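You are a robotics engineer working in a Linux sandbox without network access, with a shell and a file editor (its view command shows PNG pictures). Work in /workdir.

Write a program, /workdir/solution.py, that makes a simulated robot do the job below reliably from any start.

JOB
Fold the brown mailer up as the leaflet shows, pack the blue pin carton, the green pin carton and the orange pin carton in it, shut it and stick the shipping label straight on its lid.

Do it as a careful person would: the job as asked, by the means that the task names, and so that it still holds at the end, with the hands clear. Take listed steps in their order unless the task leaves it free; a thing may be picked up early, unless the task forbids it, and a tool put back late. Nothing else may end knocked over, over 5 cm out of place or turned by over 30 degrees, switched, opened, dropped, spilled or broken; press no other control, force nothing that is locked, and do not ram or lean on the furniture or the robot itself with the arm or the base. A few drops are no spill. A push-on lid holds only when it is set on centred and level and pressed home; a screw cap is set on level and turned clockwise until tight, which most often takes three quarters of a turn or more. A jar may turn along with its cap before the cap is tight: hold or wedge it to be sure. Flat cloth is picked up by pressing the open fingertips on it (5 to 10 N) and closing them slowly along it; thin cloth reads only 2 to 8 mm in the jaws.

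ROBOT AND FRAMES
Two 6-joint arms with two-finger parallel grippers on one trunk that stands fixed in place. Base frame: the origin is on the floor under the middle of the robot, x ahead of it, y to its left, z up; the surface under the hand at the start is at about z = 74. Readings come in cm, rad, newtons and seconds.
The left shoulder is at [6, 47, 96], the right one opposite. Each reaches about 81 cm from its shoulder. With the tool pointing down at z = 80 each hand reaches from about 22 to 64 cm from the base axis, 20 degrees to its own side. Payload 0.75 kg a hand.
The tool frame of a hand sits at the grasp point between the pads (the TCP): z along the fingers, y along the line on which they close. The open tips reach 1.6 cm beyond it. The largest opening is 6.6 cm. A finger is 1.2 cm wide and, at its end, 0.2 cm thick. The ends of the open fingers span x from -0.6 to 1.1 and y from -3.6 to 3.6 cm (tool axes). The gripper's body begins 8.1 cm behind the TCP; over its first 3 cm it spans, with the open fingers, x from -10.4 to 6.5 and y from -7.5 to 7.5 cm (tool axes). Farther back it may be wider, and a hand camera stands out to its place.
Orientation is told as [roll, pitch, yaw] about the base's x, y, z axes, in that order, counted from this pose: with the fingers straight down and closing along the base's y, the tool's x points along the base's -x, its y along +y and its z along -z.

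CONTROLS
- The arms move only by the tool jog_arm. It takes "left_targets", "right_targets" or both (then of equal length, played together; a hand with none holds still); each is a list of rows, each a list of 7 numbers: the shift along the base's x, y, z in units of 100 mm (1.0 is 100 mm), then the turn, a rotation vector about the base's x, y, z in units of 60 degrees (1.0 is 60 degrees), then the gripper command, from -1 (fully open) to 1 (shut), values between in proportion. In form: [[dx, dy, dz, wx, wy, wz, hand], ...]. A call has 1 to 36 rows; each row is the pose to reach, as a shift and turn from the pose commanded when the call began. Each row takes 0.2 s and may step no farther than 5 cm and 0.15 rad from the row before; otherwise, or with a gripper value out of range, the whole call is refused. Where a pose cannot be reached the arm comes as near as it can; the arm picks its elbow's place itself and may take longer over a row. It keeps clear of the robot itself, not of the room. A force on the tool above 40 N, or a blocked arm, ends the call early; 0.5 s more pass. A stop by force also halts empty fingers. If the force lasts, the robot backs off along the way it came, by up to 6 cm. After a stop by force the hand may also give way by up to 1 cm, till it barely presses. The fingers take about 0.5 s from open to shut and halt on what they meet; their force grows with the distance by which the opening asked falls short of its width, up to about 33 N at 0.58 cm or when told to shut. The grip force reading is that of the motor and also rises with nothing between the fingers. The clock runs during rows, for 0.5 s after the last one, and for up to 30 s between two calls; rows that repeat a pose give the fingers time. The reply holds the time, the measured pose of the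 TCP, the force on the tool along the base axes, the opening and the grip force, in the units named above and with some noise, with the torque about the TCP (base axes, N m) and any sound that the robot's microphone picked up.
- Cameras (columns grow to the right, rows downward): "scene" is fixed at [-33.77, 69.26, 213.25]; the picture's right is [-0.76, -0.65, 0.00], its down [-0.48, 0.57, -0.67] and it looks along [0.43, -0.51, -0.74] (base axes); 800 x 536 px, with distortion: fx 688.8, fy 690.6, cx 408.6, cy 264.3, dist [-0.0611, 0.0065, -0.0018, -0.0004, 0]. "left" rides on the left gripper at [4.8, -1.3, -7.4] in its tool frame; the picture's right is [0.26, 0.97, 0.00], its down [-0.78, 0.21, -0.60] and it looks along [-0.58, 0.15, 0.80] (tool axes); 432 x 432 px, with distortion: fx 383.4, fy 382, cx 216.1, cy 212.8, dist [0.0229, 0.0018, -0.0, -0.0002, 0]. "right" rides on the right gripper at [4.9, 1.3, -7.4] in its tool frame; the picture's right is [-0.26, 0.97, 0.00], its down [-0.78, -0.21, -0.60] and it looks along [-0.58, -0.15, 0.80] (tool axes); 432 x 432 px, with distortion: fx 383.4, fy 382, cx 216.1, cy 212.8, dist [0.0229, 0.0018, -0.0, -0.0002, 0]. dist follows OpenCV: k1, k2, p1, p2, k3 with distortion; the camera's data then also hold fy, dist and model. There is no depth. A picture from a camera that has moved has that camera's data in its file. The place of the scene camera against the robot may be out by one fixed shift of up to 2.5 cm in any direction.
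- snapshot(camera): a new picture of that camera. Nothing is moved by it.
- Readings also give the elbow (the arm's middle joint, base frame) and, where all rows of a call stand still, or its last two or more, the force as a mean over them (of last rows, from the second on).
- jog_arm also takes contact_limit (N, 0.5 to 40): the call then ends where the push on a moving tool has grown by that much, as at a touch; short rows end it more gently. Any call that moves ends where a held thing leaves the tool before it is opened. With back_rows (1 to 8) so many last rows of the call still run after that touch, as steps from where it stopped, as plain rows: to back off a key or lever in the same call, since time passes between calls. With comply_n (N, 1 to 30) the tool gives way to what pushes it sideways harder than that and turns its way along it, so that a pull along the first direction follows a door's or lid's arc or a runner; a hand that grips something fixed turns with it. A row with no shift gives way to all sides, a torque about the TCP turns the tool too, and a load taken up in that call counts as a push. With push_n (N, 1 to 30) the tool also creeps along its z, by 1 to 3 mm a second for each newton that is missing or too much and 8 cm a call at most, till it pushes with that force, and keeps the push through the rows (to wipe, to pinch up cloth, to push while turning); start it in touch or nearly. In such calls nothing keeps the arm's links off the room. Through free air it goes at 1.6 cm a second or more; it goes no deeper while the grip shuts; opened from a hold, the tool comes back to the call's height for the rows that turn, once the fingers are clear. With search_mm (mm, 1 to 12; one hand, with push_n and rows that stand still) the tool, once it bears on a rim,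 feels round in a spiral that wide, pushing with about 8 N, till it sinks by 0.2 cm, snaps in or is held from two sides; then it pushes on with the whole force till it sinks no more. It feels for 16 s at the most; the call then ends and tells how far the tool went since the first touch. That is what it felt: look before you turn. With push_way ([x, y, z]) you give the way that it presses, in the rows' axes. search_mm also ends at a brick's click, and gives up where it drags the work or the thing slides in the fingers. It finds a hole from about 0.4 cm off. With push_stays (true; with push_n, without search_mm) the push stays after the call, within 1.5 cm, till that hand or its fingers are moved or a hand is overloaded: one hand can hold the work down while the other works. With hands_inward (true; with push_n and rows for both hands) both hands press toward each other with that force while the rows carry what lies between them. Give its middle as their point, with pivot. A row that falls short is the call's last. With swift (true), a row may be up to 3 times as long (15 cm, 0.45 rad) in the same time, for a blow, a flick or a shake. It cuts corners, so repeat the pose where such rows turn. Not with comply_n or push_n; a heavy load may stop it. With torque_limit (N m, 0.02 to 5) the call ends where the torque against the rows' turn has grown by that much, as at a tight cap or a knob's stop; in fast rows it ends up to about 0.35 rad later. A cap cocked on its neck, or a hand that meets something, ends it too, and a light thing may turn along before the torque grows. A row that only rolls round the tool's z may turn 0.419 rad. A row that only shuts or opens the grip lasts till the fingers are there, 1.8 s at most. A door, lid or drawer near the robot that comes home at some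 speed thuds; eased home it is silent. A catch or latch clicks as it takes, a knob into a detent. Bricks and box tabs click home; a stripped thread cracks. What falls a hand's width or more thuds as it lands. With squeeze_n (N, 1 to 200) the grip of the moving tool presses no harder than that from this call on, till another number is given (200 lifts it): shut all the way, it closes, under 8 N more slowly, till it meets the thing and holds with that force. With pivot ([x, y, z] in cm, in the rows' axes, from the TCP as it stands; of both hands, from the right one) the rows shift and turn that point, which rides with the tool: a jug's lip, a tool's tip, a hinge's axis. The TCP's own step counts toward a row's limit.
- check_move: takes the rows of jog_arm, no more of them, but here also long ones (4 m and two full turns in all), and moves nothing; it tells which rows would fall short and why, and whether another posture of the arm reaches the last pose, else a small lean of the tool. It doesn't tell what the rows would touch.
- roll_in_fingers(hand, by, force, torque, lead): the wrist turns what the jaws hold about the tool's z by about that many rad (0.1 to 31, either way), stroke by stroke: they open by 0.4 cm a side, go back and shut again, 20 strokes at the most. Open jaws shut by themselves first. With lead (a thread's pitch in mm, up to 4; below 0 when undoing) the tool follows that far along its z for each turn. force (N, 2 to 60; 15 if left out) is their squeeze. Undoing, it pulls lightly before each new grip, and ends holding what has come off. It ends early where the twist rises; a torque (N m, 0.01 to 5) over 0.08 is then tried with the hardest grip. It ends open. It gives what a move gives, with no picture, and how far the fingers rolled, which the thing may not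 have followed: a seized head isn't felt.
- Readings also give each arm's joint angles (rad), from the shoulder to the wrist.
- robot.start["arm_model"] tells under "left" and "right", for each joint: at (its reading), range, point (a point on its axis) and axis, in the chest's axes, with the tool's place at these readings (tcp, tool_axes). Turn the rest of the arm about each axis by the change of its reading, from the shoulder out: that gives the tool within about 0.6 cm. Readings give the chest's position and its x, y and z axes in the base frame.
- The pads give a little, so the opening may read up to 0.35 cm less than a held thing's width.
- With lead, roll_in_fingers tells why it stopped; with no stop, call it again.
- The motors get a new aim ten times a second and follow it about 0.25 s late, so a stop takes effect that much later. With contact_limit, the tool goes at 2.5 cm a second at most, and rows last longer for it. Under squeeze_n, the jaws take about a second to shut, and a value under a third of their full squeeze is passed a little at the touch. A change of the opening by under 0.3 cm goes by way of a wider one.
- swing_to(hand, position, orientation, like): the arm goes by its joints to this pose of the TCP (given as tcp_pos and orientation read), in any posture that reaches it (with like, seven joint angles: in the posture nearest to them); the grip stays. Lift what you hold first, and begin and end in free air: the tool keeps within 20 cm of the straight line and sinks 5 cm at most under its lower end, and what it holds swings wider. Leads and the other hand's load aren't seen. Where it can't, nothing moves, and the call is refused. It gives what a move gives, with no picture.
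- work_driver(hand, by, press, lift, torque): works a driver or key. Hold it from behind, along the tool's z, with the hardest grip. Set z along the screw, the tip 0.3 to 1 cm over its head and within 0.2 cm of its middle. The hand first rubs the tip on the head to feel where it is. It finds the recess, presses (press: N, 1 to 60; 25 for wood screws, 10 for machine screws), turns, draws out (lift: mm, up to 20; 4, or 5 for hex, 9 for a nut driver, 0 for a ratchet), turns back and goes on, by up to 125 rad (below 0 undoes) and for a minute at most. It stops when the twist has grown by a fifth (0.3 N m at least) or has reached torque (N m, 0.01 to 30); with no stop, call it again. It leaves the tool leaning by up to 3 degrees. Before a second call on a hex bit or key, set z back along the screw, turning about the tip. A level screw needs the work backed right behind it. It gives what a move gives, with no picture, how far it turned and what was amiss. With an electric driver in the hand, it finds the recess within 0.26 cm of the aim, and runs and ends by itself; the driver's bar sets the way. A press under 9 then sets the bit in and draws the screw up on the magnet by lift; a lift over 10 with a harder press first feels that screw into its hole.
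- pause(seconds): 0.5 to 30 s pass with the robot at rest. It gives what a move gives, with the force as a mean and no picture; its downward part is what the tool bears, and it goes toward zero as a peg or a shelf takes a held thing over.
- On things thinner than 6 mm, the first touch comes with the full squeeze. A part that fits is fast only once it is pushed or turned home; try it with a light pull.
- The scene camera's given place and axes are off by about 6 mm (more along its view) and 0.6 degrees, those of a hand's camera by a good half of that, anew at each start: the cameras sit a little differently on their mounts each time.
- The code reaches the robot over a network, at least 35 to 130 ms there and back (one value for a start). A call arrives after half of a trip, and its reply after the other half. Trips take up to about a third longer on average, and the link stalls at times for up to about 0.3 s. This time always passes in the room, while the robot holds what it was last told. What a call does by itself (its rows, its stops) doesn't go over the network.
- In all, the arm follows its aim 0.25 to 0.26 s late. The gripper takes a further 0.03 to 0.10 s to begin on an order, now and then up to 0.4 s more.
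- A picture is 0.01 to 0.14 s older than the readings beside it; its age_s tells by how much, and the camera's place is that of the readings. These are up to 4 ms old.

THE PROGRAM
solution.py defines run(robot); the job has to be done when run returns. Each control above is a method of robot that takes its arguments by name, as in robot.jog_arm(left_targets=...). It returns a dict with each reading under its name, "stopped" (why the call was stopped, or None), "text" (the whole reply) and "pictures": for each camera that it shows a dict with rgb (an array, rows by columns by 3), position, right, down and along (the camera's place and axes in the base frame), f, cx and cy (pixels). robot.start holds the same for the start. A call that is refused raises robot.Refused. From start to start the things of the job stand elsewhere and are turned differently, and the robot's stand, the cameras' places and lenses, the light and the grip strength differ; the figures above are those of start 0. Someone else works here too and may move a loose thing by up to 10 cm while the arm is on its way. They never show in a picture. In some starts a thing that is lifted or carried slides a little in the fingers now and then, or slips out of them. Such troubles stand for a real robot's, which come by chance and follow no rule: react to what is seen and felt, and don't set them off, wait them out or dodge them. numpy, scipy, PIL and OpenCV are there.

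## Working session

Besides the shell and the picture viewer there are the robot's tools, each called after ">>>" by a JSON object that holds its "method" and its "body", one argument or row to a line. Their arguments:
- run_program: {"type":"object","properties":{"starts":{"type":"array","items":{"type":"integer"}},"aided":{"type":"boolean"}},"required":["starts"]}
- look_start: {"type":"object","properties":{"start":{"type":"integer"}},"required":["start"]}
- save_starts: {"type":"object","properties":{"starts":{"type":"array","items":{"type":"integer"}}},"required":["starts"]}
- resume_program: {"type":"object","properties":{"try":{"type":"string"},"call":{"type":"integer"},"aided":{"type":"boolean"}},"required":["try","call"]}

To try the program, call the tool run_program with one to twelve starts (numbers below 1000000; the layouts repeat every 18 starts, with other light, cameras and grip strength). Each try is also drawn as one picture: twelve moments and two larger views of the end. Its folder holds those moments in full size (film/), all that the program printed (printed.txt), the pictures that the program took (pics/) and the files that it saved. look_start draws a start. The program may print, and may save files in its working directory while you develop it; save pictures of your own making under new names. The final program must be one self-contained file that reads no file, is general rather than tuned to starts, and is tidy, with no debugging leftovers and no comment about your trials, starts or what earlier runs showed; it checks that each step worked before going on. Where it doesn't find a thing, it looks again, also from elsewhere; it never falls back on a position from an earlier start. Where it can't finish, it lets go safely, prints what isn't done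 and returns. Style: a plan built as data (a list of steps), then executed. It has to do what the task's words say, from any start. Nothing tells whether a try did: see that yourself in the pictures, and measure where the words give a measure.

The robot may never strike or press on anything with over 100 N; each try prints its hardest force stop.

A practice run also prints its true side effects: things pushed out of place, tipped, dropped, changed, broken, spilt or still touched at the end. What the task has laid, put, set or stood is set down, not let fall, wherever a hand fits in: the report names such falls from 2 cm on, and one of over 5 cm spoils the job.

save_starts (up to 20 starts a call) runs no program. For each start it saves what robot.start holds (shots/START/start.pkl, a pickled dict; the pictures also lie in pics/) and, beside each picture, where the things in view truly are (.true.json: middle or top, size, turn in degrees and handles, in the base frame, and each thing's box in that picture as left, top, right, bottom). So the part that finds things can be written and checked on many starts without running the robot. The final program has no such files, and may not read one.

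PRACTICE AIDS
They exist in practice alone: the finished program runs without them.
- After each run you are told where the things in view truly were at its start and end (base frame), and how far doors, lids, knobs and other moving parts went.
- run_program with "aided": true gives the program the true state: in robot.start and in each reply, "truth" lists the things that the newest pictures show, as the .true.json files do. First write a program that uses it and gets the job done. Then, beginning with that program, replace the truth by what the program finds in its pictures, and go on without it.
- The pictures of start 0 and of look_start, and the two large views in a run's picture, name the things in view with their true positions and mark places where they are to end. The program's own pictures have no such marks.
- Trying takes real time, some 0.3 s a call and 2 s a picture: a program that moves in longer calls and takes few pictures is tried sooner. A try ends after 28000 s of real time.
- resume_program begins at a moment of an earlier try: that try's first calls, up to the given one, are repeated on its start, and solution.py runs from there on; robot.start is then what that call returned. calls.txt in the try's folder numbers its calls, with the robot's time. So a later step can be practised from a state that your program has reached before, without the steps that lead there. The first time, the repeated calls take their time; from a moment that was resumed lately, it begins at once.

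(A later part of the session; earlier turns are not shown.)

View /workdir/pics/m0.png

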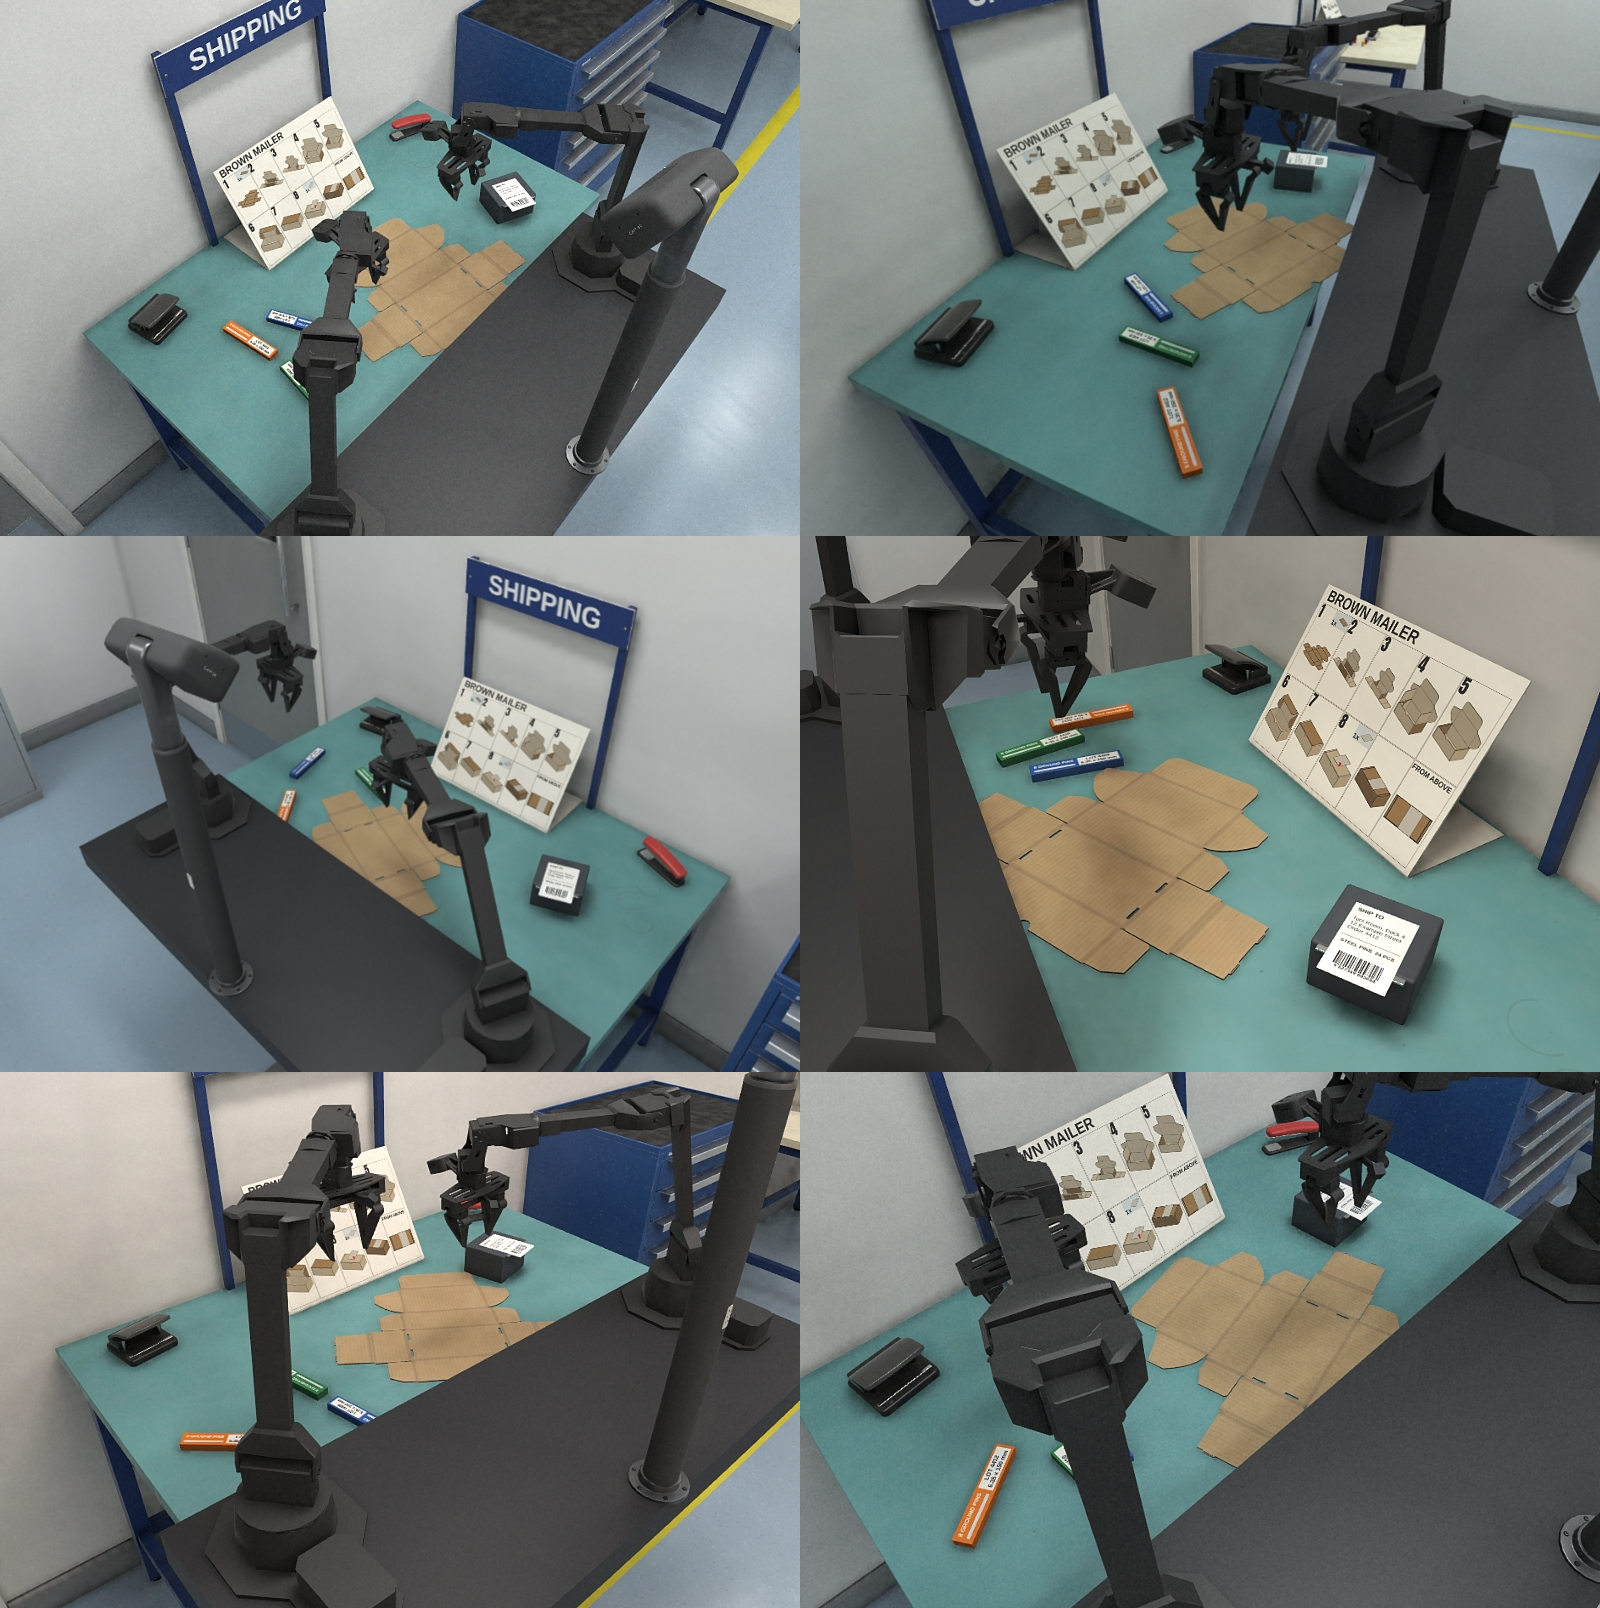

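View /workdir/pics/leaf.png

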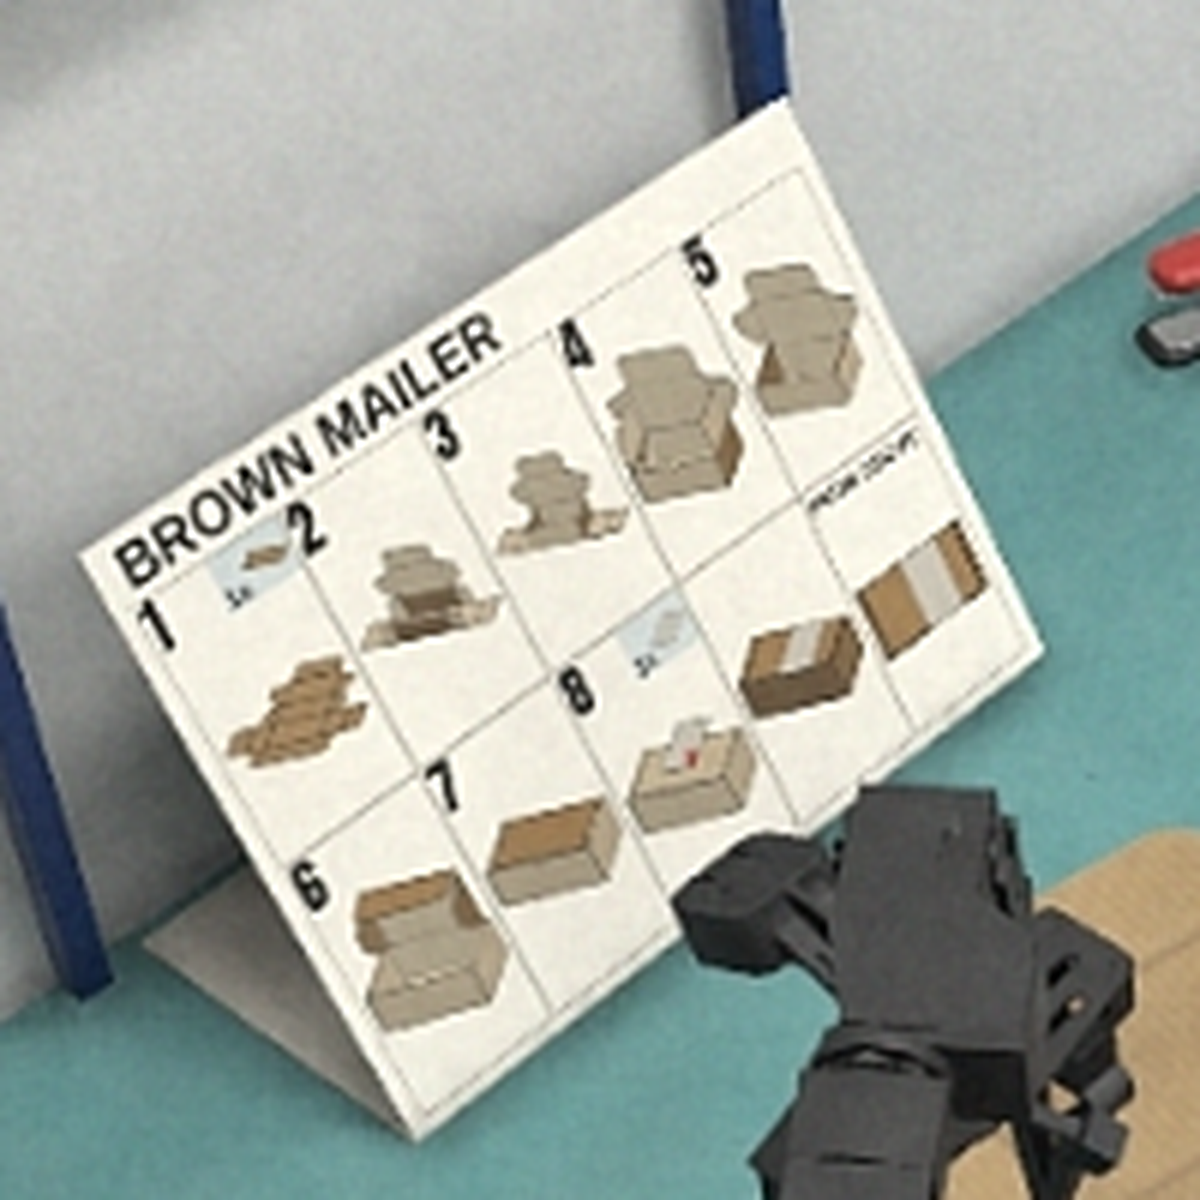

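View /workdir/pics/m1.png

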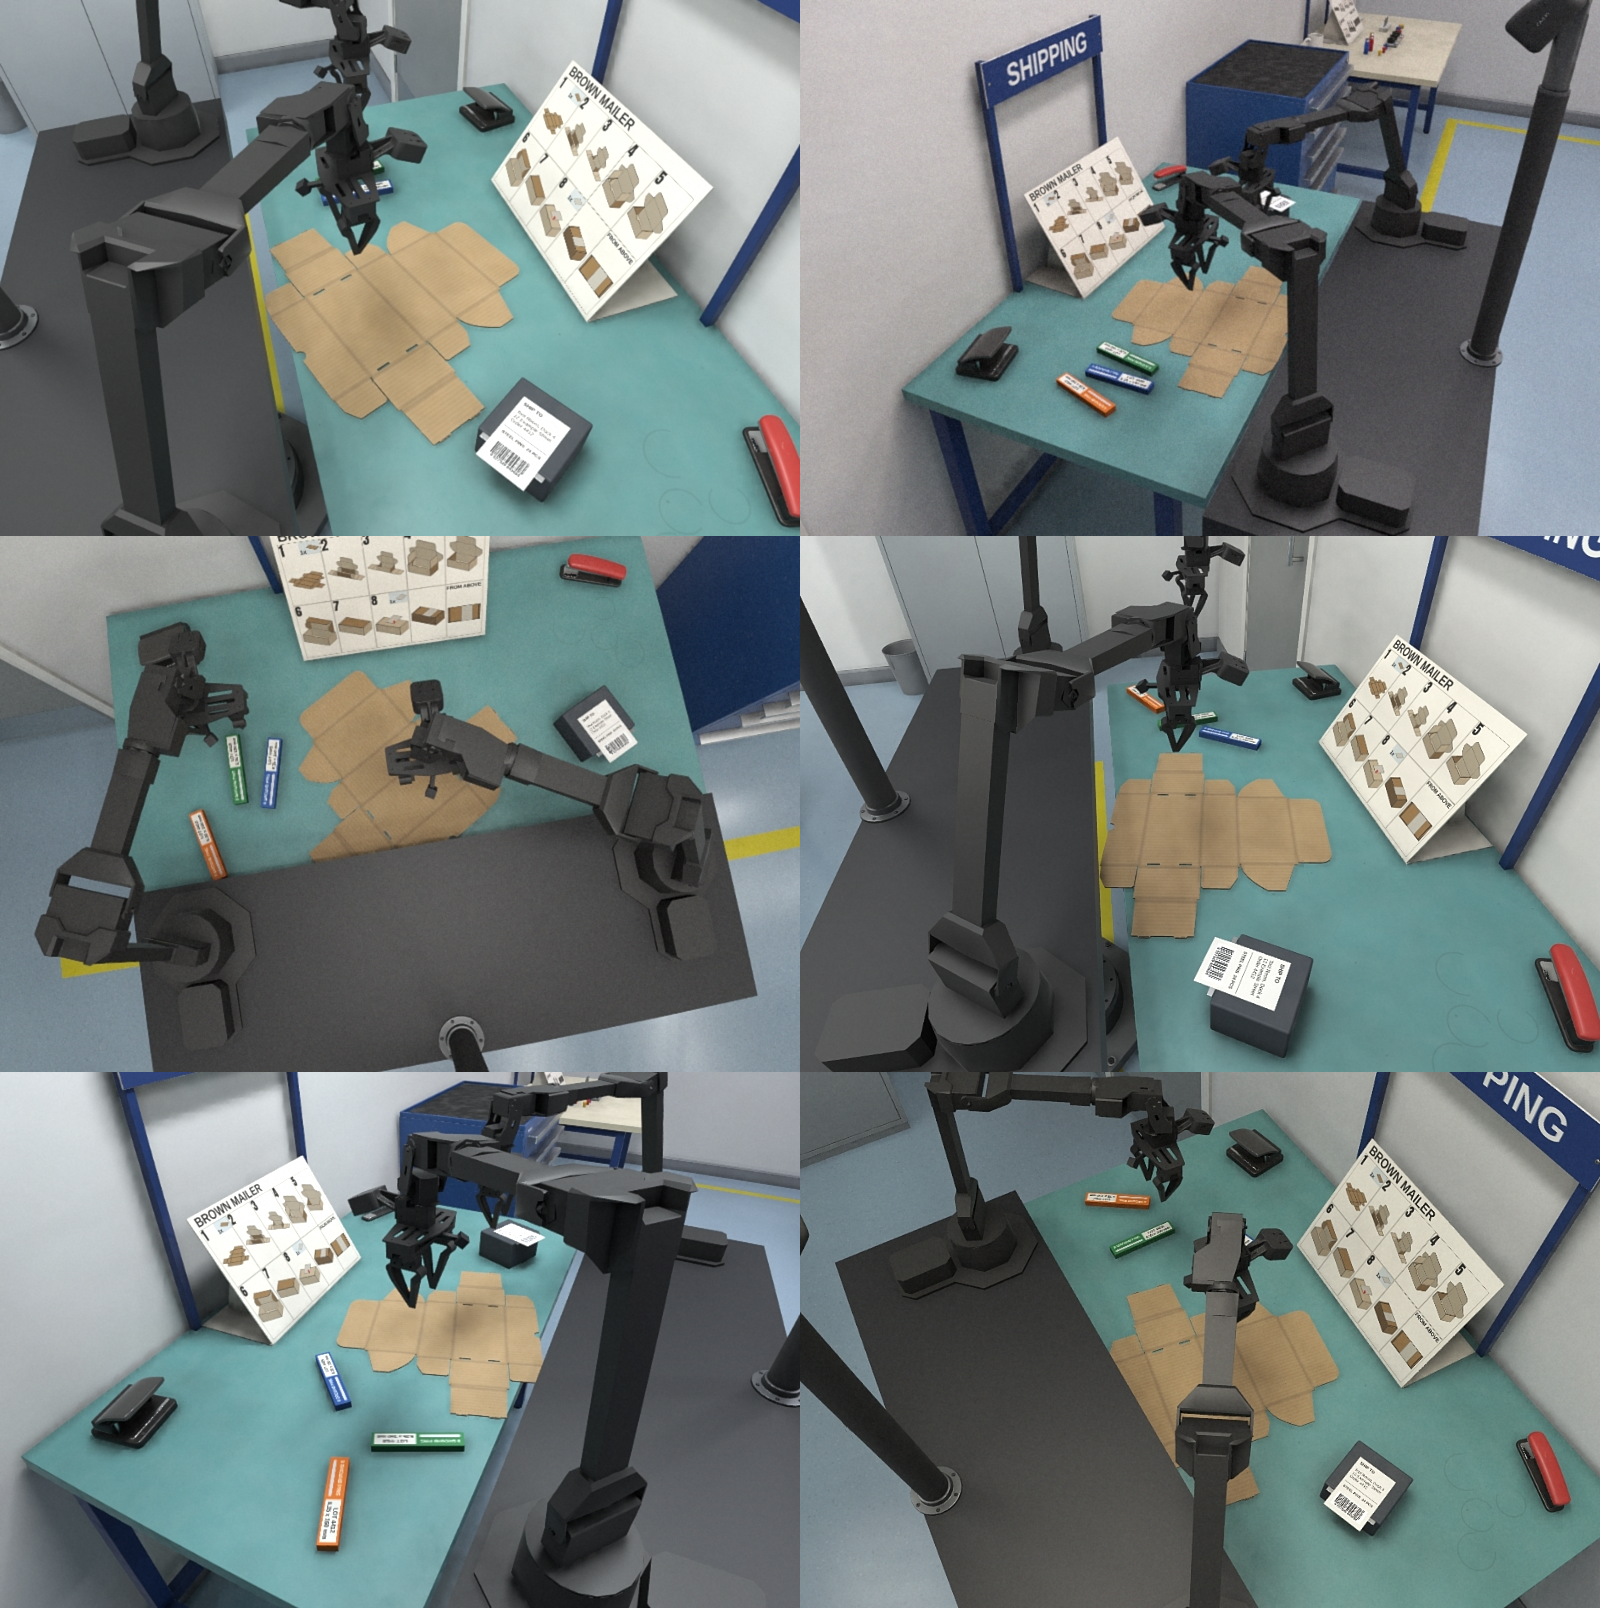

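View /workdir/pics/m2.png

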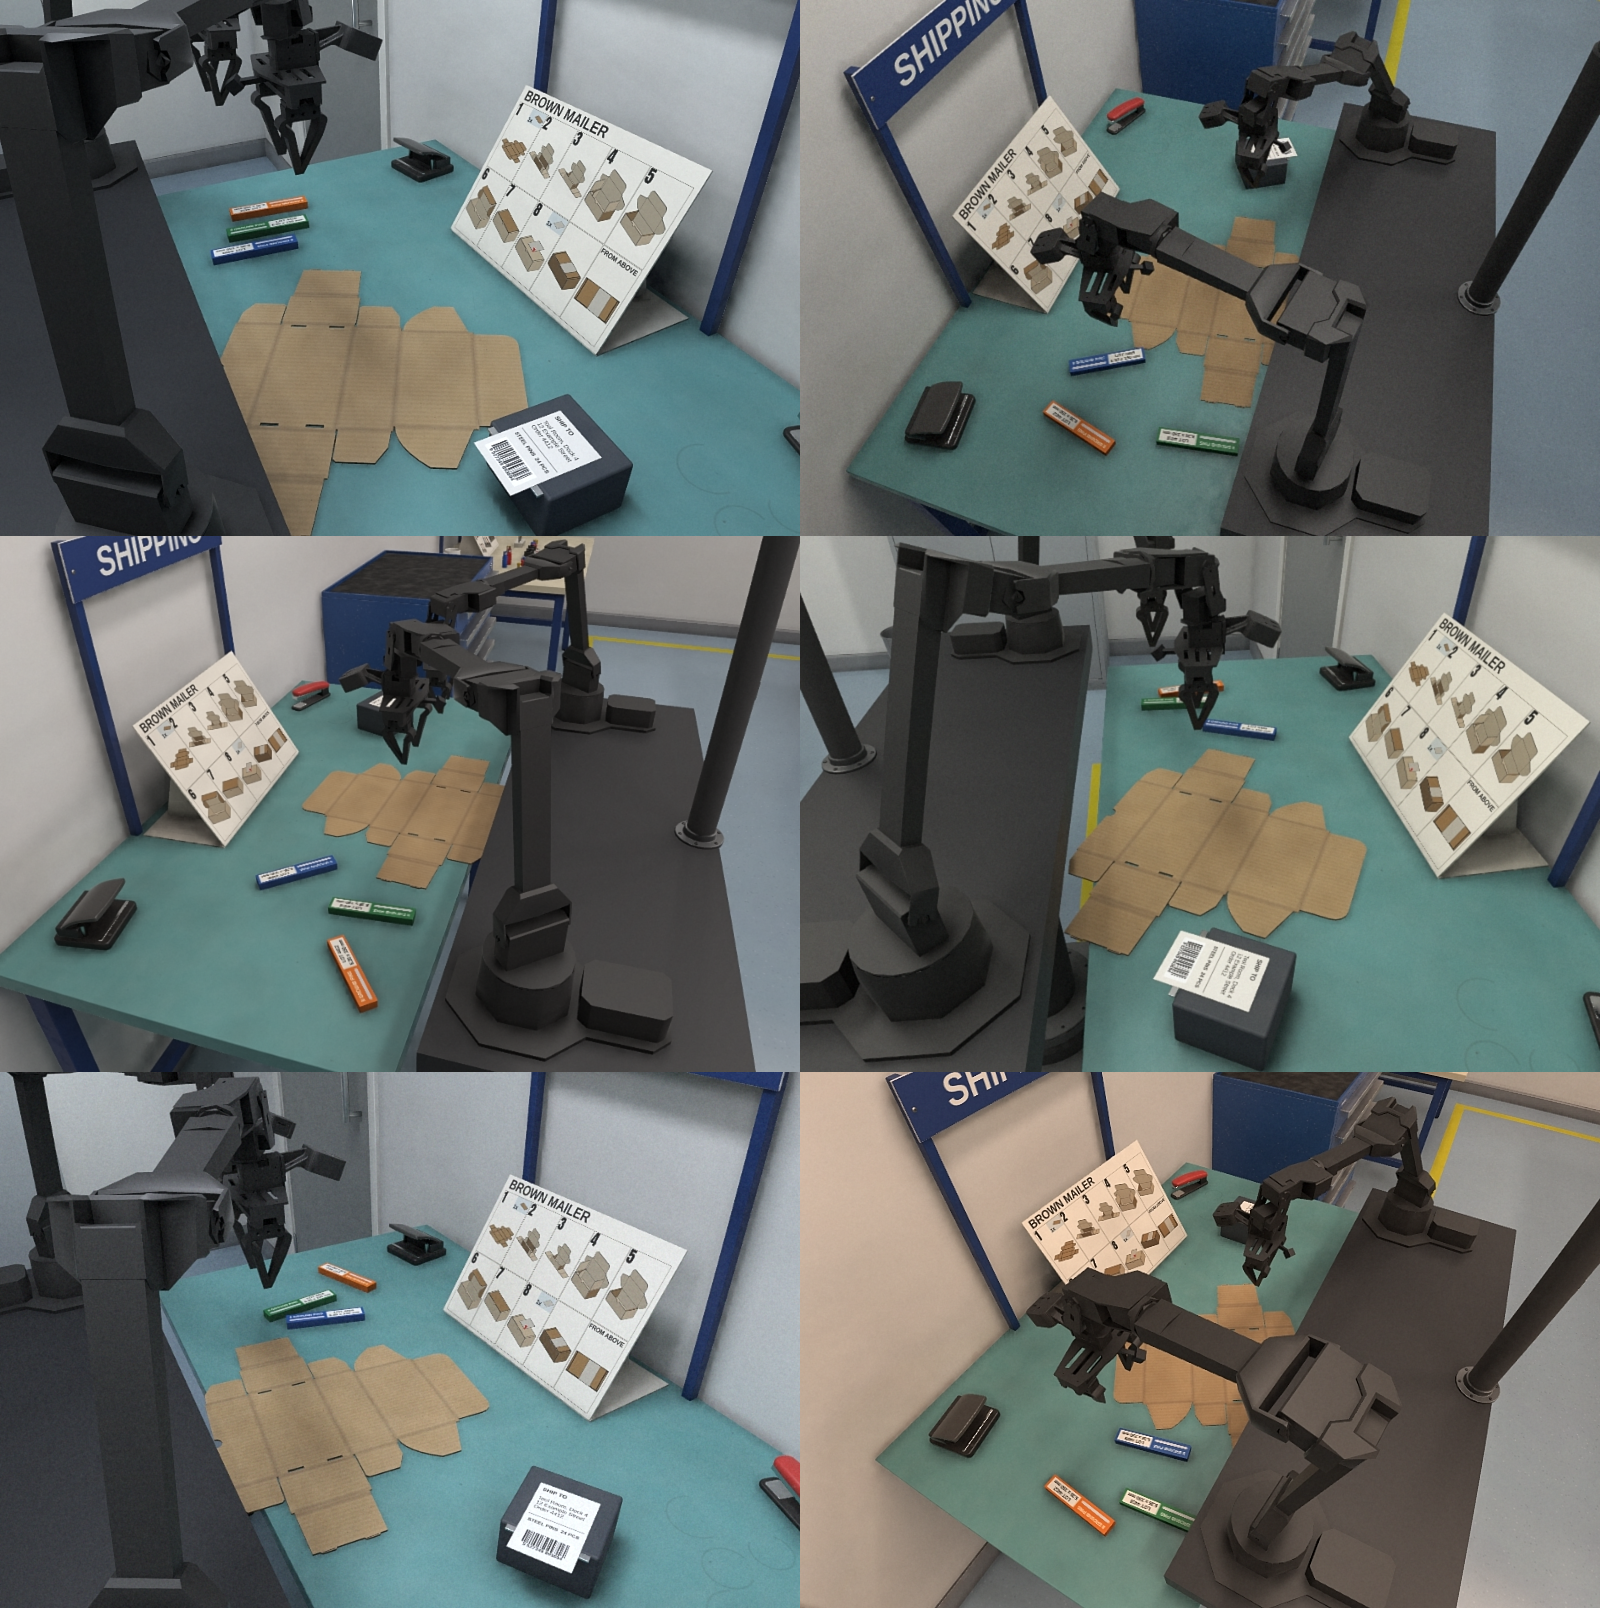

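```bash
cd /workdir; pip list 2>/dev/null | head -50; which gcc g++ cc; cat > solution.py <<'E'
import numpy as np, pickle
from scipy.spatial.transform import Rotation as Rot
R0=np.diag([-1.,1,-1])
def rpy(o): return Rot.from_euler('xyz',o).as_matrix()@R0
def run(robot):
    log=[]
    st=robot.start
    print([k for k in dir(robot) if not k.startswith('_')])
    print(st.keys())
    cur={h:(np.array(st[h+'_tcp_pos']),rpy(st[h+'_orientation'])) for h in('left','right')}
    def go(h,p,o,g=-1):
        p0,Ra=cur[h]; p=np.array(p,float); Rb=rpy(o)
        w=Rot.from_matrix(Rb@Ra.T).as_rotvec()
        n=int(max(np.linalg.norm(p-p0)/3,np.linalg.norm(w)/0.12))+1
        rows=[list((p-p0)*k/n/10)+list(w*k/n/np.radians(60))+[g] for k in range(1,n+1)]
        r=robot.jog_arm(**{h+'_targets':rows})
        cur[h]=(p,Rb)
        print('GO',h,p,o); print(r['text']); print(list(r['pictures'].keys()), [k for k in r])
        log.append(r)
    def snap(c):
        r=robot.snapshot(camera=c); log.append(r); print(r['text'])
    go('left',[35,40,105],[0,0,0])
    go('right',[50,-8,100],[0,-0.4,0]); snap('right')
    go('right',[55,8,100],[0,-0.4,0]); snap('right')
    go('right',[58,0,100],[0,-0.5,0]); snap('right')
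    go('right',[30,-5,115],[0,0.3,0]); snap('right'); snap('scene')
    go('right',[30,-5,100],[0,0.5,0]); snap('right')
    go('right',[38,-35,95],[0,0,0]); snap('right')
    print(robot.check_move(right_targets=[[0,0,-1,0,0,0,0],[4,0,-1,0,0,0,0]]))
    pickle.dump(log,open('log.pkl','wb'))
E
```

```text
which: no gcc in (/usr/local/sbin:/usr/local/bin:/usr/sbin:/usr/bin:/sbin:/bin)
which: no g++ in (/usr/local/sbin:/usr/local/bin:/usr/sbin:/usr/bin:/sbin:/bin)
which: no cc in (/usr/local/sbin:/usr/local/bin:/usr/sbin:/usr/bin:/sbin:/bin)
```

>>> {"method": "run_program", "body": {
  "starts": [7],
  "aided": true
}}

```text
start 7: the program ran to its end; ended at 15 s after 15 calls; force stops 0; side effects: none; picture: runs/002_start7/film.png
truly, at the start (base frame, cm): brown mailer middle [34.5, -1.0, 74.1], turned -88.0 degrees; blue pin carton middle [51.0, 28.6, 74.8], turned -180.0 degrees; brown mailer inside top [34.9, -1.0, 74.3], turned -88.0 degrees; green pin carton middle [52.8, 21.8, 74.8], turned -9.0 degrees; orange pin carton middle [55.2, 35.8, 74.8], turned -17.0 degrees; shipping label middle [43.1, -52.7, 81.5], turned -108.0 degrees; brown mailer right outer wall middle [35.1, -15.5, 74.1], turned to -0.0 degrees (shut 90.0, open 0.0); brown mailer left inner wall middle [33.7, 21.4, 74.1], turned to 0.0 degrees (shut 90.0, open 0.0); brown mailer right front ear middle [25.8, -14.4, 74.1], turned to -0.0 degrees (shut 90.0, open 0.0); brown mailer left wall top middle [33.8, 17.5, 74.1], turned to 0.0 degrees (shut 90.0, open 0.0); brown mailer right wall top middle [35.2, -19.5, 74.1], turned to 0.0 degrees (shut 90.0, open 0.0); brown mailer front wall middle [25.2, -1.4, 74.1], turned to -0.0 degrees (shut 90.0, open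 0.0); brown mailer right back ear middle [44.2, -13.7, 74.1], turned to 0.0 degrees (shut 90.0, open 0.0); brown mailer left outer wall middle [34.0, 13.5, 74.1], turned to -0.0 degrees (shut 90.0, open 0.0); brown mailer back wall middle [43.8, -0.7, 74.1], turned to -0.0 degrees (shut 90.0, open 0.0); brown mailer left back ear middle [43.2, 12.3, 74.1], turned to 0.0 degrees (shut 90.0, open 0.0)
truly, at the end (base frame, cm): brown mailer middle [34.5, -1.0, 74.1], turned -88.0 degrees; blue pin carton middle [51.0, 28.6, 74.8], turned -180.0 degrees; brown mailer inside top [34.9, -1.0, 74.3], turned -88.0 degrees; green pin carton middle [52.8, 21.8, 74.8], turned -9.0 degrees; orange pin carton middle [55.2, 35.8, 74.8], turned -17.0 degrees; shipping label middle [43.1, -52.7, 81.5], turned -108.0 degrees; label feeder middle [45.6, -53.5, 77.7], turned -108.0 degrees; brown mailer right inner wall middle [35.4, -23.4, 74.1], turned to 0.0 degrees (shut 90.0, open 0.0); brown mailer right wall top middle [35.2, -19.5, 74.1], turned to 0.0 degrees (shut 90.0, open 0.0); brown mailer left inner wall middle [33.7, 21.4, 74.1], turned to 0.0 degrees (shut 90.0, open 0.0); brown mailer left wall top middle [33.8, 17.5, 74.1], turned to 0.0 degrees (shut 90.0, open 0.0); brown mailer right outer wall middle [35.1, -15.5, 74.1], turned to -0.0 degrees (shut 90.0, open 0.0); brown mailer right front ear middle [25.8, -14.4, 74.1], turned to -0.0 degrees (shut 90.0, open 0.0); brown mailer left outer wall middle [34.0, 13.5, 74.1], turned to -0.0 degrees (shut 90.0, open 0.0); brown mailer right back ear middle [44.2, -13.7, 74.1], turned to 0.0 degrees (shut 90.0, open 0.0); brown mailer left back ear middle [43.2, 12.3, 74.1], turned to 0.0 degrees (shut 90.0, open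 0.0)
truly, parts that move: brown mailer right outer wall turns from 90 (shut) to 0 (open) degrees: -0 at the start, -0 to -0 on the way, -0 at the end; brown mailer left inner wall turns from 90 (shut) to 0 (open) degrees: 0 at the start, 0 to 0 on the way, 0 at the end; brown mailer right front ear turns from 90 (shut) to 0 (open) degrees: -0 at the start, -0 to -0 on the way, -0 at the end; brown mailer left wall top turns from 90 (shut) to 0 (open) degrees: 0 at the start, 0 to 0 on the way, 0 at the end; brown mailer right wall top turns from 90 (shut) to 0 (open) degrees: 0 at the start, 0 to 0 on the way, 0 at the end; brown mailer front wall turns from 90 (shut) to 0 (open) degrees: -0 at the start, -0 to -0 on the way, -0 at the end; brown mailer right back ear turns from 90 (shut) to 0 (open) degrees: 0 at the start, 0 to 0 on the way, 0 at the end; brown mailer left outer wall turns from 90 (shut) to 0 (open) degrees: -0 at the start, -0 to -0 on the way, -0 at the end
 {'name': 'brown mailer inside', 'top': [34.9, -1.0, 74.3], 'size': [17.2, 8.6], 'yaw': -88.0}, {'name': 'green pin carton', 'centre': [52.8, 21.8, 74.8], 'size': [15.6, 3.0, 1.6], 'yaw': -9.0, 'tilt': 0, 'foot_top_z': [74.0, 75.6]}, {'name': 'orange pin carton', 'centre': [55.2, 35.8, 74.8], 'size': [15.6, 3.0, 1.6], 'yaw': -17.0, 'tilt': 0, 'foot_top_z': [74.0, 75.6]}, {'name': 'shipping label', 'centre': [43.1, -52.7, 81.5], 'size': [7.6, 11.4, 0.0], 'yaw': -108.0, 'tilt': 0, 'foot_top_z': [81.4, 81.6]}, {'name': 'label feeder', 'centre': [45.6, -53.5, 77.7], 'size': [12.0, 11.8, 7.5], 'yaw': -108.0, 'tilt': 0, 'foot_top_z': [74.0, 81.5]}, {'name': 'brown mailer right inner wall', 'centre': [35.4, -23.4, 74.1], 'handles': [[35.5, -26.2, 74.1]], 'moves': 'turns', 'axis': [-1.0, -0.04, 0.0],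 'pivot': [35.2, -19.8, 74.1], 'now': 0.0, 'shut_open': [90.0, 0.0]}, {'name': 'brown mailer right wall top', 'centre': [35.2, -19.5, 74.1], 'moves': 'turns', 'axis': [-1.0, -0.04, 0.0], 'pivot': [35.2, -19.1, 74.1], 'now': 0.0, 'shut_open': [90.0, 0.0]}, {'name': 'brown mailer left inner wall', 'centre': [33.7, 21.4, 74.1], 'handles': [[33.6, 24.2, 74.1]], 'moves': 'turns', 'axis': [1.0, 0.04, 0.0], 'pivot': [33.8, 17.8, 74.1], 'now': 0.0, 'shut_open': [90.0, 0.0]}, {'name': 'brown mailer left wall top', 'centre': [33.8, 17.5, 74.1], 'moves': 'turns', 'axis': [1.0, 0.04, 0.0], 'pivot': [33.8, 17.1, 74.1], 'now': 0.0, 'shut_open': [90.0, 0.0]}, {'name': 'brown mailer right outer wall', 'centre': [35.1, -15.5, 74.1], 'moves': 'turns', 'axis': [-1.0, -0.04, 0.0], 'pivot': [34.9, -11.8, 74.1], 'now': -0.0, 'shut_open': [90.0, 0.0]}, {'name': 'brown mailer right front ear', 'centre': [25.8, -14.4, 74.1], 'handles': [[26.3, -16.3, 74.1]], 'moves': 'turns', 'axis': [-1.0, -0.04, 0.0], 'pivot': [25.5, -11.8, 74.1], 'now': -0.0, 'shut_open': [90.0, 0.0]}, {'name': 'brown mailer left outer wall', 'centre': [34.0, 13.5, 74.1], 'moves': 'turns', 'axis': [1.0, 0.04, 0.0], 'pivot': [34.1, 9.8, 74.1], 'now': -0.0, 'shut_open': [90.0, 0.0]}, {'name': 'brown mailer right back ear', 'centre': [44.2, -13.7, 74.1], 'handles': [[43.8, -15.6, 74.1]], 'moves': 'turns', 'axis': [-1.0, -0.04, 0.0], 'pivot': [44.3, -11.1, 74.1], 'now': 0.0, 'shut_open': [90.0, 0.0]}, {'name': 'brown mailer left back ear', 'centre': [43.2, 12.3, 74.1], 'handles': [[42.7, 14.2, 74.1]], 'moves': 'turns', 'axis': [1.0, 0.04, 0.0], 'pivot': [43.5, 9.8, 74.1], 'now': 0.0, 'shut_open': [90.0, 0.0]}], 'pictures': {}}
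```

```bash
cd /workdir; ls -R runs/002_start7 | head -80; cut -c1-400 runs/002_start7/printed.txt | head -120; cat runs/002_start7/calls.txt | cut -c1-200; tail -1 runs/002_start7/printed.txt | cut -c1-1500; ls
```

```text
runs/002_start7:
calls.txt
film
film.png
log.pkl
pics
printed.txt
solution.py

runs/002_start7/film:
00_0s.png
01_0s.png
02_5s.png
03_5s.png
04_5s.png
05_10s.png
06_10s.png
07_15s.png
08_15s.png
09_15s.png
10_15s.png
11_15s.png

runs/002_start7/pics:
000_left.json
000_left.png
000_right.json
000_right.png
000_scene.json
000_scene.png
003_right.json
003_right.png
006_right.json
006_right.png
008_right.json
008_right.png
010_right.json
010_right.png
011_scene.json
011_scene.png
013_right.json
013_right.png
015_right.json
015_right.png
['Refused', 'start']
dict_keys(['stopped', 'text', 'clock', 'left_tcp_pos', 'left_orientation', 'left_ft_force', 'left_ft_torque', 'left_grip_width', 'left_grip_force', 'left_joint angles', 'left_elbow', 'right_tcp_pos', 'right_orientation', 'right_ft_force', 'right_ft_torque', 'right_grip_width', 'right_grip_force', 'right_joint angles', 'right_elbow', 'chest position', 'chest axes', 'truth', 'pictures', 'arm_model']
GO left [ 35.  40. 105.] [0, 0, 0]
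clock: 2.1
left_tcp_pos: [35.31, 39.84, 105.18]
left_orientation: [-0.003, 0.002, 0.003]
left_ft_force: [3.0, -1.1, 2.2]
left_ft_torque: [0.04, -0.03, 0.03]
left_grip_width: 6.59
left_grip_force: 0.1
left_joint angles: [0.237, -0.188, 0.0, 1.806, 0.003, 1.525, 0.239]
left_elbow: [6.2, 46.9, 126.59]
right_tcp_pos: [34.13, -8.71, 99.29]
right_orientation: [-0.019, 0.012, 0.007]
right_ft_force: [0.9, 0.8, -0.2]
right_ft_torque: [0.0, 0.04, 0.0]
right_grip_width: 6.59
right_grip_force: 0.1
right_joint angles: [0.937, 0.433, 0.0, 1.185, 0.0, 1.546, 0.93]
right_elbow: [16.69, -32.51, 120.72]
left joints allow a turn about the tool's z of: [3.142, -2.793]
chest position: [0.01, -0.0, 96.0]
chest axes: [[1.0, 0.0, 0.0], [0.0, 1.0, 0.0], [0.0, 0.0, 1.0]]
[] ['stopped', 'text', 'clock', 'left_tcp_pos', 'left_orientation', 'left_ft_force', 'left_ft_torque', 'left_grip_width', 'left_grip_force', 'left_joint angles', 'left_elbow', 'right_tcp_pos', 'right_orientation', 'right_ft_force', 'right_ft_torque', 'right_grip_width', 'right_grip_force', 'right_joint angles', 'right_elbow', "left joints allow a turn about the tool's z of", 'chest position', 'che
GO right [ 50.  -8. 100.] [0, -0.4, 0]
clock: 4.0
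left_tcp_pos: [35.27, 39.85, 105.15]
left_orientation: [-0.003, 0.004, 0.002]
left_ft_force: [3.1, -1.5, 0.5]
left_ft_torque: [0.05, -0.05, 0.08]
left_grip_width: 6.59
left_grip_force: 0.1
left_joint angles: [0.236, -0.188, 0.0, 1.808, 0.005, 1.525, 0.237]
left_elbow: [6.2, 46.9, 126.59]
right_tcp_pos: [49.42, -7.98, 99.71]
right_orientation: [0.003, -0.388, 0.005]
right_ft_force: [-4.8, -6.0, -2.1]
right_ft_torque: [0.06, 0.03, -0.04]
right_grip_width: 6.59
right_grip_force: 0.1
right_joint angles: [0.826, 0.654, 0.0, 0.848, -0.283, 1.374, 0.838]
right_elbow: [21.6, -30.09, 116.2]
right joints allow a turn about the tool's z of: [2.094, -3.84]
chest position: [0.01, -0.0, 96.0]
chest axes: [[1.0, 0.0, 0.0], [0.0, 1.0, 0.0], [0.0, 0.0, 1.0]]
[] ['stopped', 'text', 'clock', 'left_tcp_pos', 'left_orientation', 'left_ft_force', 'left_ft_torque', 'left_grip_width', 'left_grip_force', 'left_joint angles', 'left_elbow', 'right_tcp_pos', 'right_orientation', 'right_ft_force', 'right_ft_torque', 'right_grip_width', 'right_grip_force', 'right_joint angles', 'right_elbow', "right joints allow a turn about the tool's z of", 'chest position', 'ch
taken
GO right [ 55.   8. 100.] [0, -0.4, 0]
clock: 5.2
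left_tcp_pos: [35.25, 39.88, 105.14]
left_orientation: [-0.003, 0.004, 0.002]
left_ft_force: [3.4, -1.6, 0.7]
left_ft_torque: [0.05, -0.03, 0.02]
left_grip_width: 6.59
left_grip_force: 0.1
left_joint angles: [0.236, -0.188, 0.0, 1.808, 0.005, 1.525, 0.237]
left_elbow: [6.2, 47.0, 126.59]
right_tcp_pos: [50.99, -4.63, 99.88]
right_orientation: [0.007, -0.398, 0.002]
right_ft_force: [-1.8, -2.6, -0.3]
right_ft_torque: [0.09, 0.0, -0.02]
right_grip_width: 6.59
right_grip_force: 0.1
right_joint angles: [0.848, 0.974, 0.0, 0.244, -0.29, 1.644, 0.782]
right_elbow: [24.59, -25.92, 107.9]
right hand out of reach, approached as far as the arm can: row 2 (row 2: the arm is stretched; short by 2.2 cm and 0.0 rad)
right joints allow a turn about the tool's z of: [2.269, -3.84]
chest position: [0.01, -0.0, 96.0]
chest axes: [[1.0, 0.0, 0.0], [0.0, 1.0, 0.0], [0.0, 0.0, 1.0]]
[] ['stopped', 'text', 'clock', 'left_tcp_pos', 'left_orientation', 'left_ft_force', 'left_ft_torque', 'left_grip_width', 'left_grip_force', 'left_joint angles', 'left_elbow', 'right_tcp_pos', 'right_orientation', 'right_ft_force', 'right_ft_torque', 'right_grip_width', 'right_grip_force', 'right_joint angles', 'right_elbow', 'right hand out of reach, approached as far as the arm can', "right join
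taken
GO right [ 58.   0. 100.] [0, -0.5, 0]
clock: 6.7
left_tcp_pos: [35.23, 39.88, 105.13]
left_orientation: [-0.003, 0.005, 0.001]
left_ft_force: [3.2, -1.0, 1.3]
left_ft_torque: [0.02, 0.0, 0.02]
left_grip_width: 6.59
left_grip_force: 0.1
left_joint angles: [0.236, -0.188, 0.0, 1.81, 0.005, 1.525, 0.237]
left_elbow: [6.2, 47.0, 126.59]
right_tcp_pos: [53.95, -12.37, 98.52]
right_orientation: [-0.005, -0.479, 0.005]
right_ft_force: [5.1, 4.8, 0.7]
right_ft_torque: [0.01, 0.07, -0.05]
right_grip_width: 6.59
right_grip_force: 0.0
right_joint angles: [0.73, 0.609, 0.0, 0.995, -0.339, 1.194, 0.796]
right_elbow: [22.4, -32.3, 117.2]
right joints allow a turn about the tool's z of: [2.269, -3.84]
chest position: [0.01, -0.0, 96.0]
chest axes: [[1.0, 0.0, 0.0], [0.0, 1.0, 0.0], [0.0, 0.0, 1.0]]
[] ['stopped', 'text', 'clock', 'left_tcp_pos', 'left_orientation', 'left_ft_force', 'left_ft_torque', 'left_grip_width', 'left_grip_force', 'left_joint angles', 'left_elbow', 'right_tcp_pos', 'right_orientation', 'right_ft_force', 'right_ft_torque', 'right_grip_width', 'right_grip_force', 'right_joint angles', 'right_elbow', "right joints allow a turn about the tool's z of", 'chest position', 'ch
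taken
GO right [ 30.  -5. 115.] [0, 0.3, 0]
clock: 9.7
left_tcp_pos: [35.2, 39.9, 105.12]
left_orientation: [-0.003, 0.005, 0.001]
left_ft_force: [2.6, -1.5, 0.5]
left_ft_torque: [0.02, -0.03, 0.04]
left_grip_width: 6.59
left_grip_force: 0.0
left_joint angles: [0.236, -0.19, 0.0, 1.81, 0.005, 1.525, 0.237]
left_elbow: [6.2, 47.0, 126.59]
right_tcp_pos: [26.68, -17.26, 114.49]
right_orientation: [-0.005, 0.297, -0.005]
right_ft_force: [2.1, 2.7, 0.5]
right_ft_torque: [0.02, -0.05, 0.01]
right_grip_width: 6.59
right_grip_force: 0.0
right_joint angles: [0.845, 0.185, 0.0, 1.075, 0.25, 2.073, 0.948]
right_elbow: [13.5, -38.5, 124.39]
right joints allow a turn about the tool's z of: [2.094, -4.014]
chest position: [0.01, -0.0, 96.0]
chest axes: [[1.0, 0.0, 0.0], [0.0, 1.0, 0.0], [0.0, 0.0, 1.0]]
[] ['stopped', 'text', 'clock', 'left_tcp_pos', 'left_orientation', 'left_ft_force', 'left_ft_torque', 'left_grip_width', 'left_grip_force', 'left_joint angles', 'left_elbow', 'right_tcp_pos', 'right_orientation', 'right_ft_force', 'right_ft_torque', 'right_grip_width', 'right_grip_force', 'right_joint angles', 'right_elbow', "right joints allow a turn about the tool's z of", 'chest position', 'ch
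taken
taken
GO right [ 30.  -5. 100.] [0, 0.5, 0]
clock: 11.8
1 2.1 s jog_arm
2 4.0 s jog_arm
3 4.1 s snapshot
4 5.2 s jog_arm
5 5.4 s snapshot
6 6.7 s jog_arm
7 6.8 s snapshot
8 9.7 s jog_arm
9 9.8 s snapshot
10 10.0 s snapshot
11 11.8 s jog_arm
12 12.0 s snapshot
13 14.8 s jog_arm
14 14.9 s snapshot
15 15.1 s check_move
{'stopped': None, 'text': 'right hand would fall short: row 2 (row 2: joint 2 at its end (1 is at the shoulder); short by 7.9 cm and 0.0 rad; no clear posture reaches the last pose from here)', 'right hand would fall short': 'row 2 (row 2: joint 2 at its end (1 is at the shoulder); short by 7.9 cm and 0.0 rad; no clear posture reaches the last pose from here)', 'truth': [{'name': 'brown mailer', 'centre': [34.5, -1.0, 74.1], 'size': [21.6, 11.3, 0.3], 'yaw': -88.0, 'tilt': 0, 'foot_top_z': [74.0, 74.3]}, {'name': 'blue pin carton', 'centre': [51.0, 28.6, 74.8], 'size': [15.6, 3.0, 1.6], 'yaw': -180.0, 'tilt': 0, 'foot_top_z': [74.0, 75.6]}, {'name': 'brown mailer inside', 'top': [34.9, -1.0, 74.3], 'size': [17.2, 8.6], 'yaw': -88.0}, {'name': 'green pin carton', 'centre': [52.8, 21.8, 74.8], 'size': [15.6, 3.0, 1.6], 'yaw': -9.0, 'tilt': 0, 'foot_top_z': [74.0, 75.6]}, {'name': 'orange pin carton', 'centre': [55.2, 35.8, 74.8], 'size': [15.6, 3.0, 1.6], 'yaw': -17.0, 'tilt': 0, 'foot_top_z': [74.0, 75.6]}, {'name': 'shipping label', 'centre': [43.1, -52.7, 81.5], 'size': [7.6, 11.4, 0.0], 'yaw': -108.0, 'tilt': 0, 'foot_top_z': [81.4, 81.6]}, {'name': 'label feeder', 'centre': [45.6, -53.5, 77.7], 'size': [12.0, 11.8, 7.5], 'yaw': -108.0, 'tilt': 0, 'foot_top_z': [74.0, 81.5]}, {'name': 'brown mailer right inner wall', 'centre': [35.4, -23.4, 74.1], 'handles': [[35.5, -26.2, 74.1]], 'moves': 'turns', 'axis': [-1.0, -0.04, 0.0], 'pivot': [35.2, -19.8, 74.1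], 'now': 0.0, 'shut_
pics
runs
shots
solution.py
start0
```

```bash
cd /workdir; cat > mont.py <<'E'
import sys
from PIL import Image, ImageDraw
def mont(files,out,cols=3,scale=1.0):
    ims=[Image.open(f).convert('RGB') for f in files]
    w=max(i.width for i in ims);h=max(i.height for i in ims)
    w=int(w*scale);h=int(h*scale)
    rows=(len(ims)+cols-1)//cols
    W=Image.new('RGB',(w*cols,h*rows))
    for k,(i,f) in enumerate(zip(ims,files)):
        i=i.resize((int(i.width*scale),int(i.height*scale)),Image.LANCZOS)
        ImageDraw.Draw(i).text((3,3),f.split('/')[-1],fill=(255,255,0))
        W.paste(i,((k%cols)*w,(k//cols)*h))
    W.save(out)
if __name__=='__main__':
    mont(sys.argv[4:],sys.argv[1],int(sys.argv[2]),float(sys.argv[3]))
E
python3 mont.py pics/a.png 3 1.3 runs/002_start7/pics/0{03,06,08,10,13,15}_right.png
```

```text
(no output)
```

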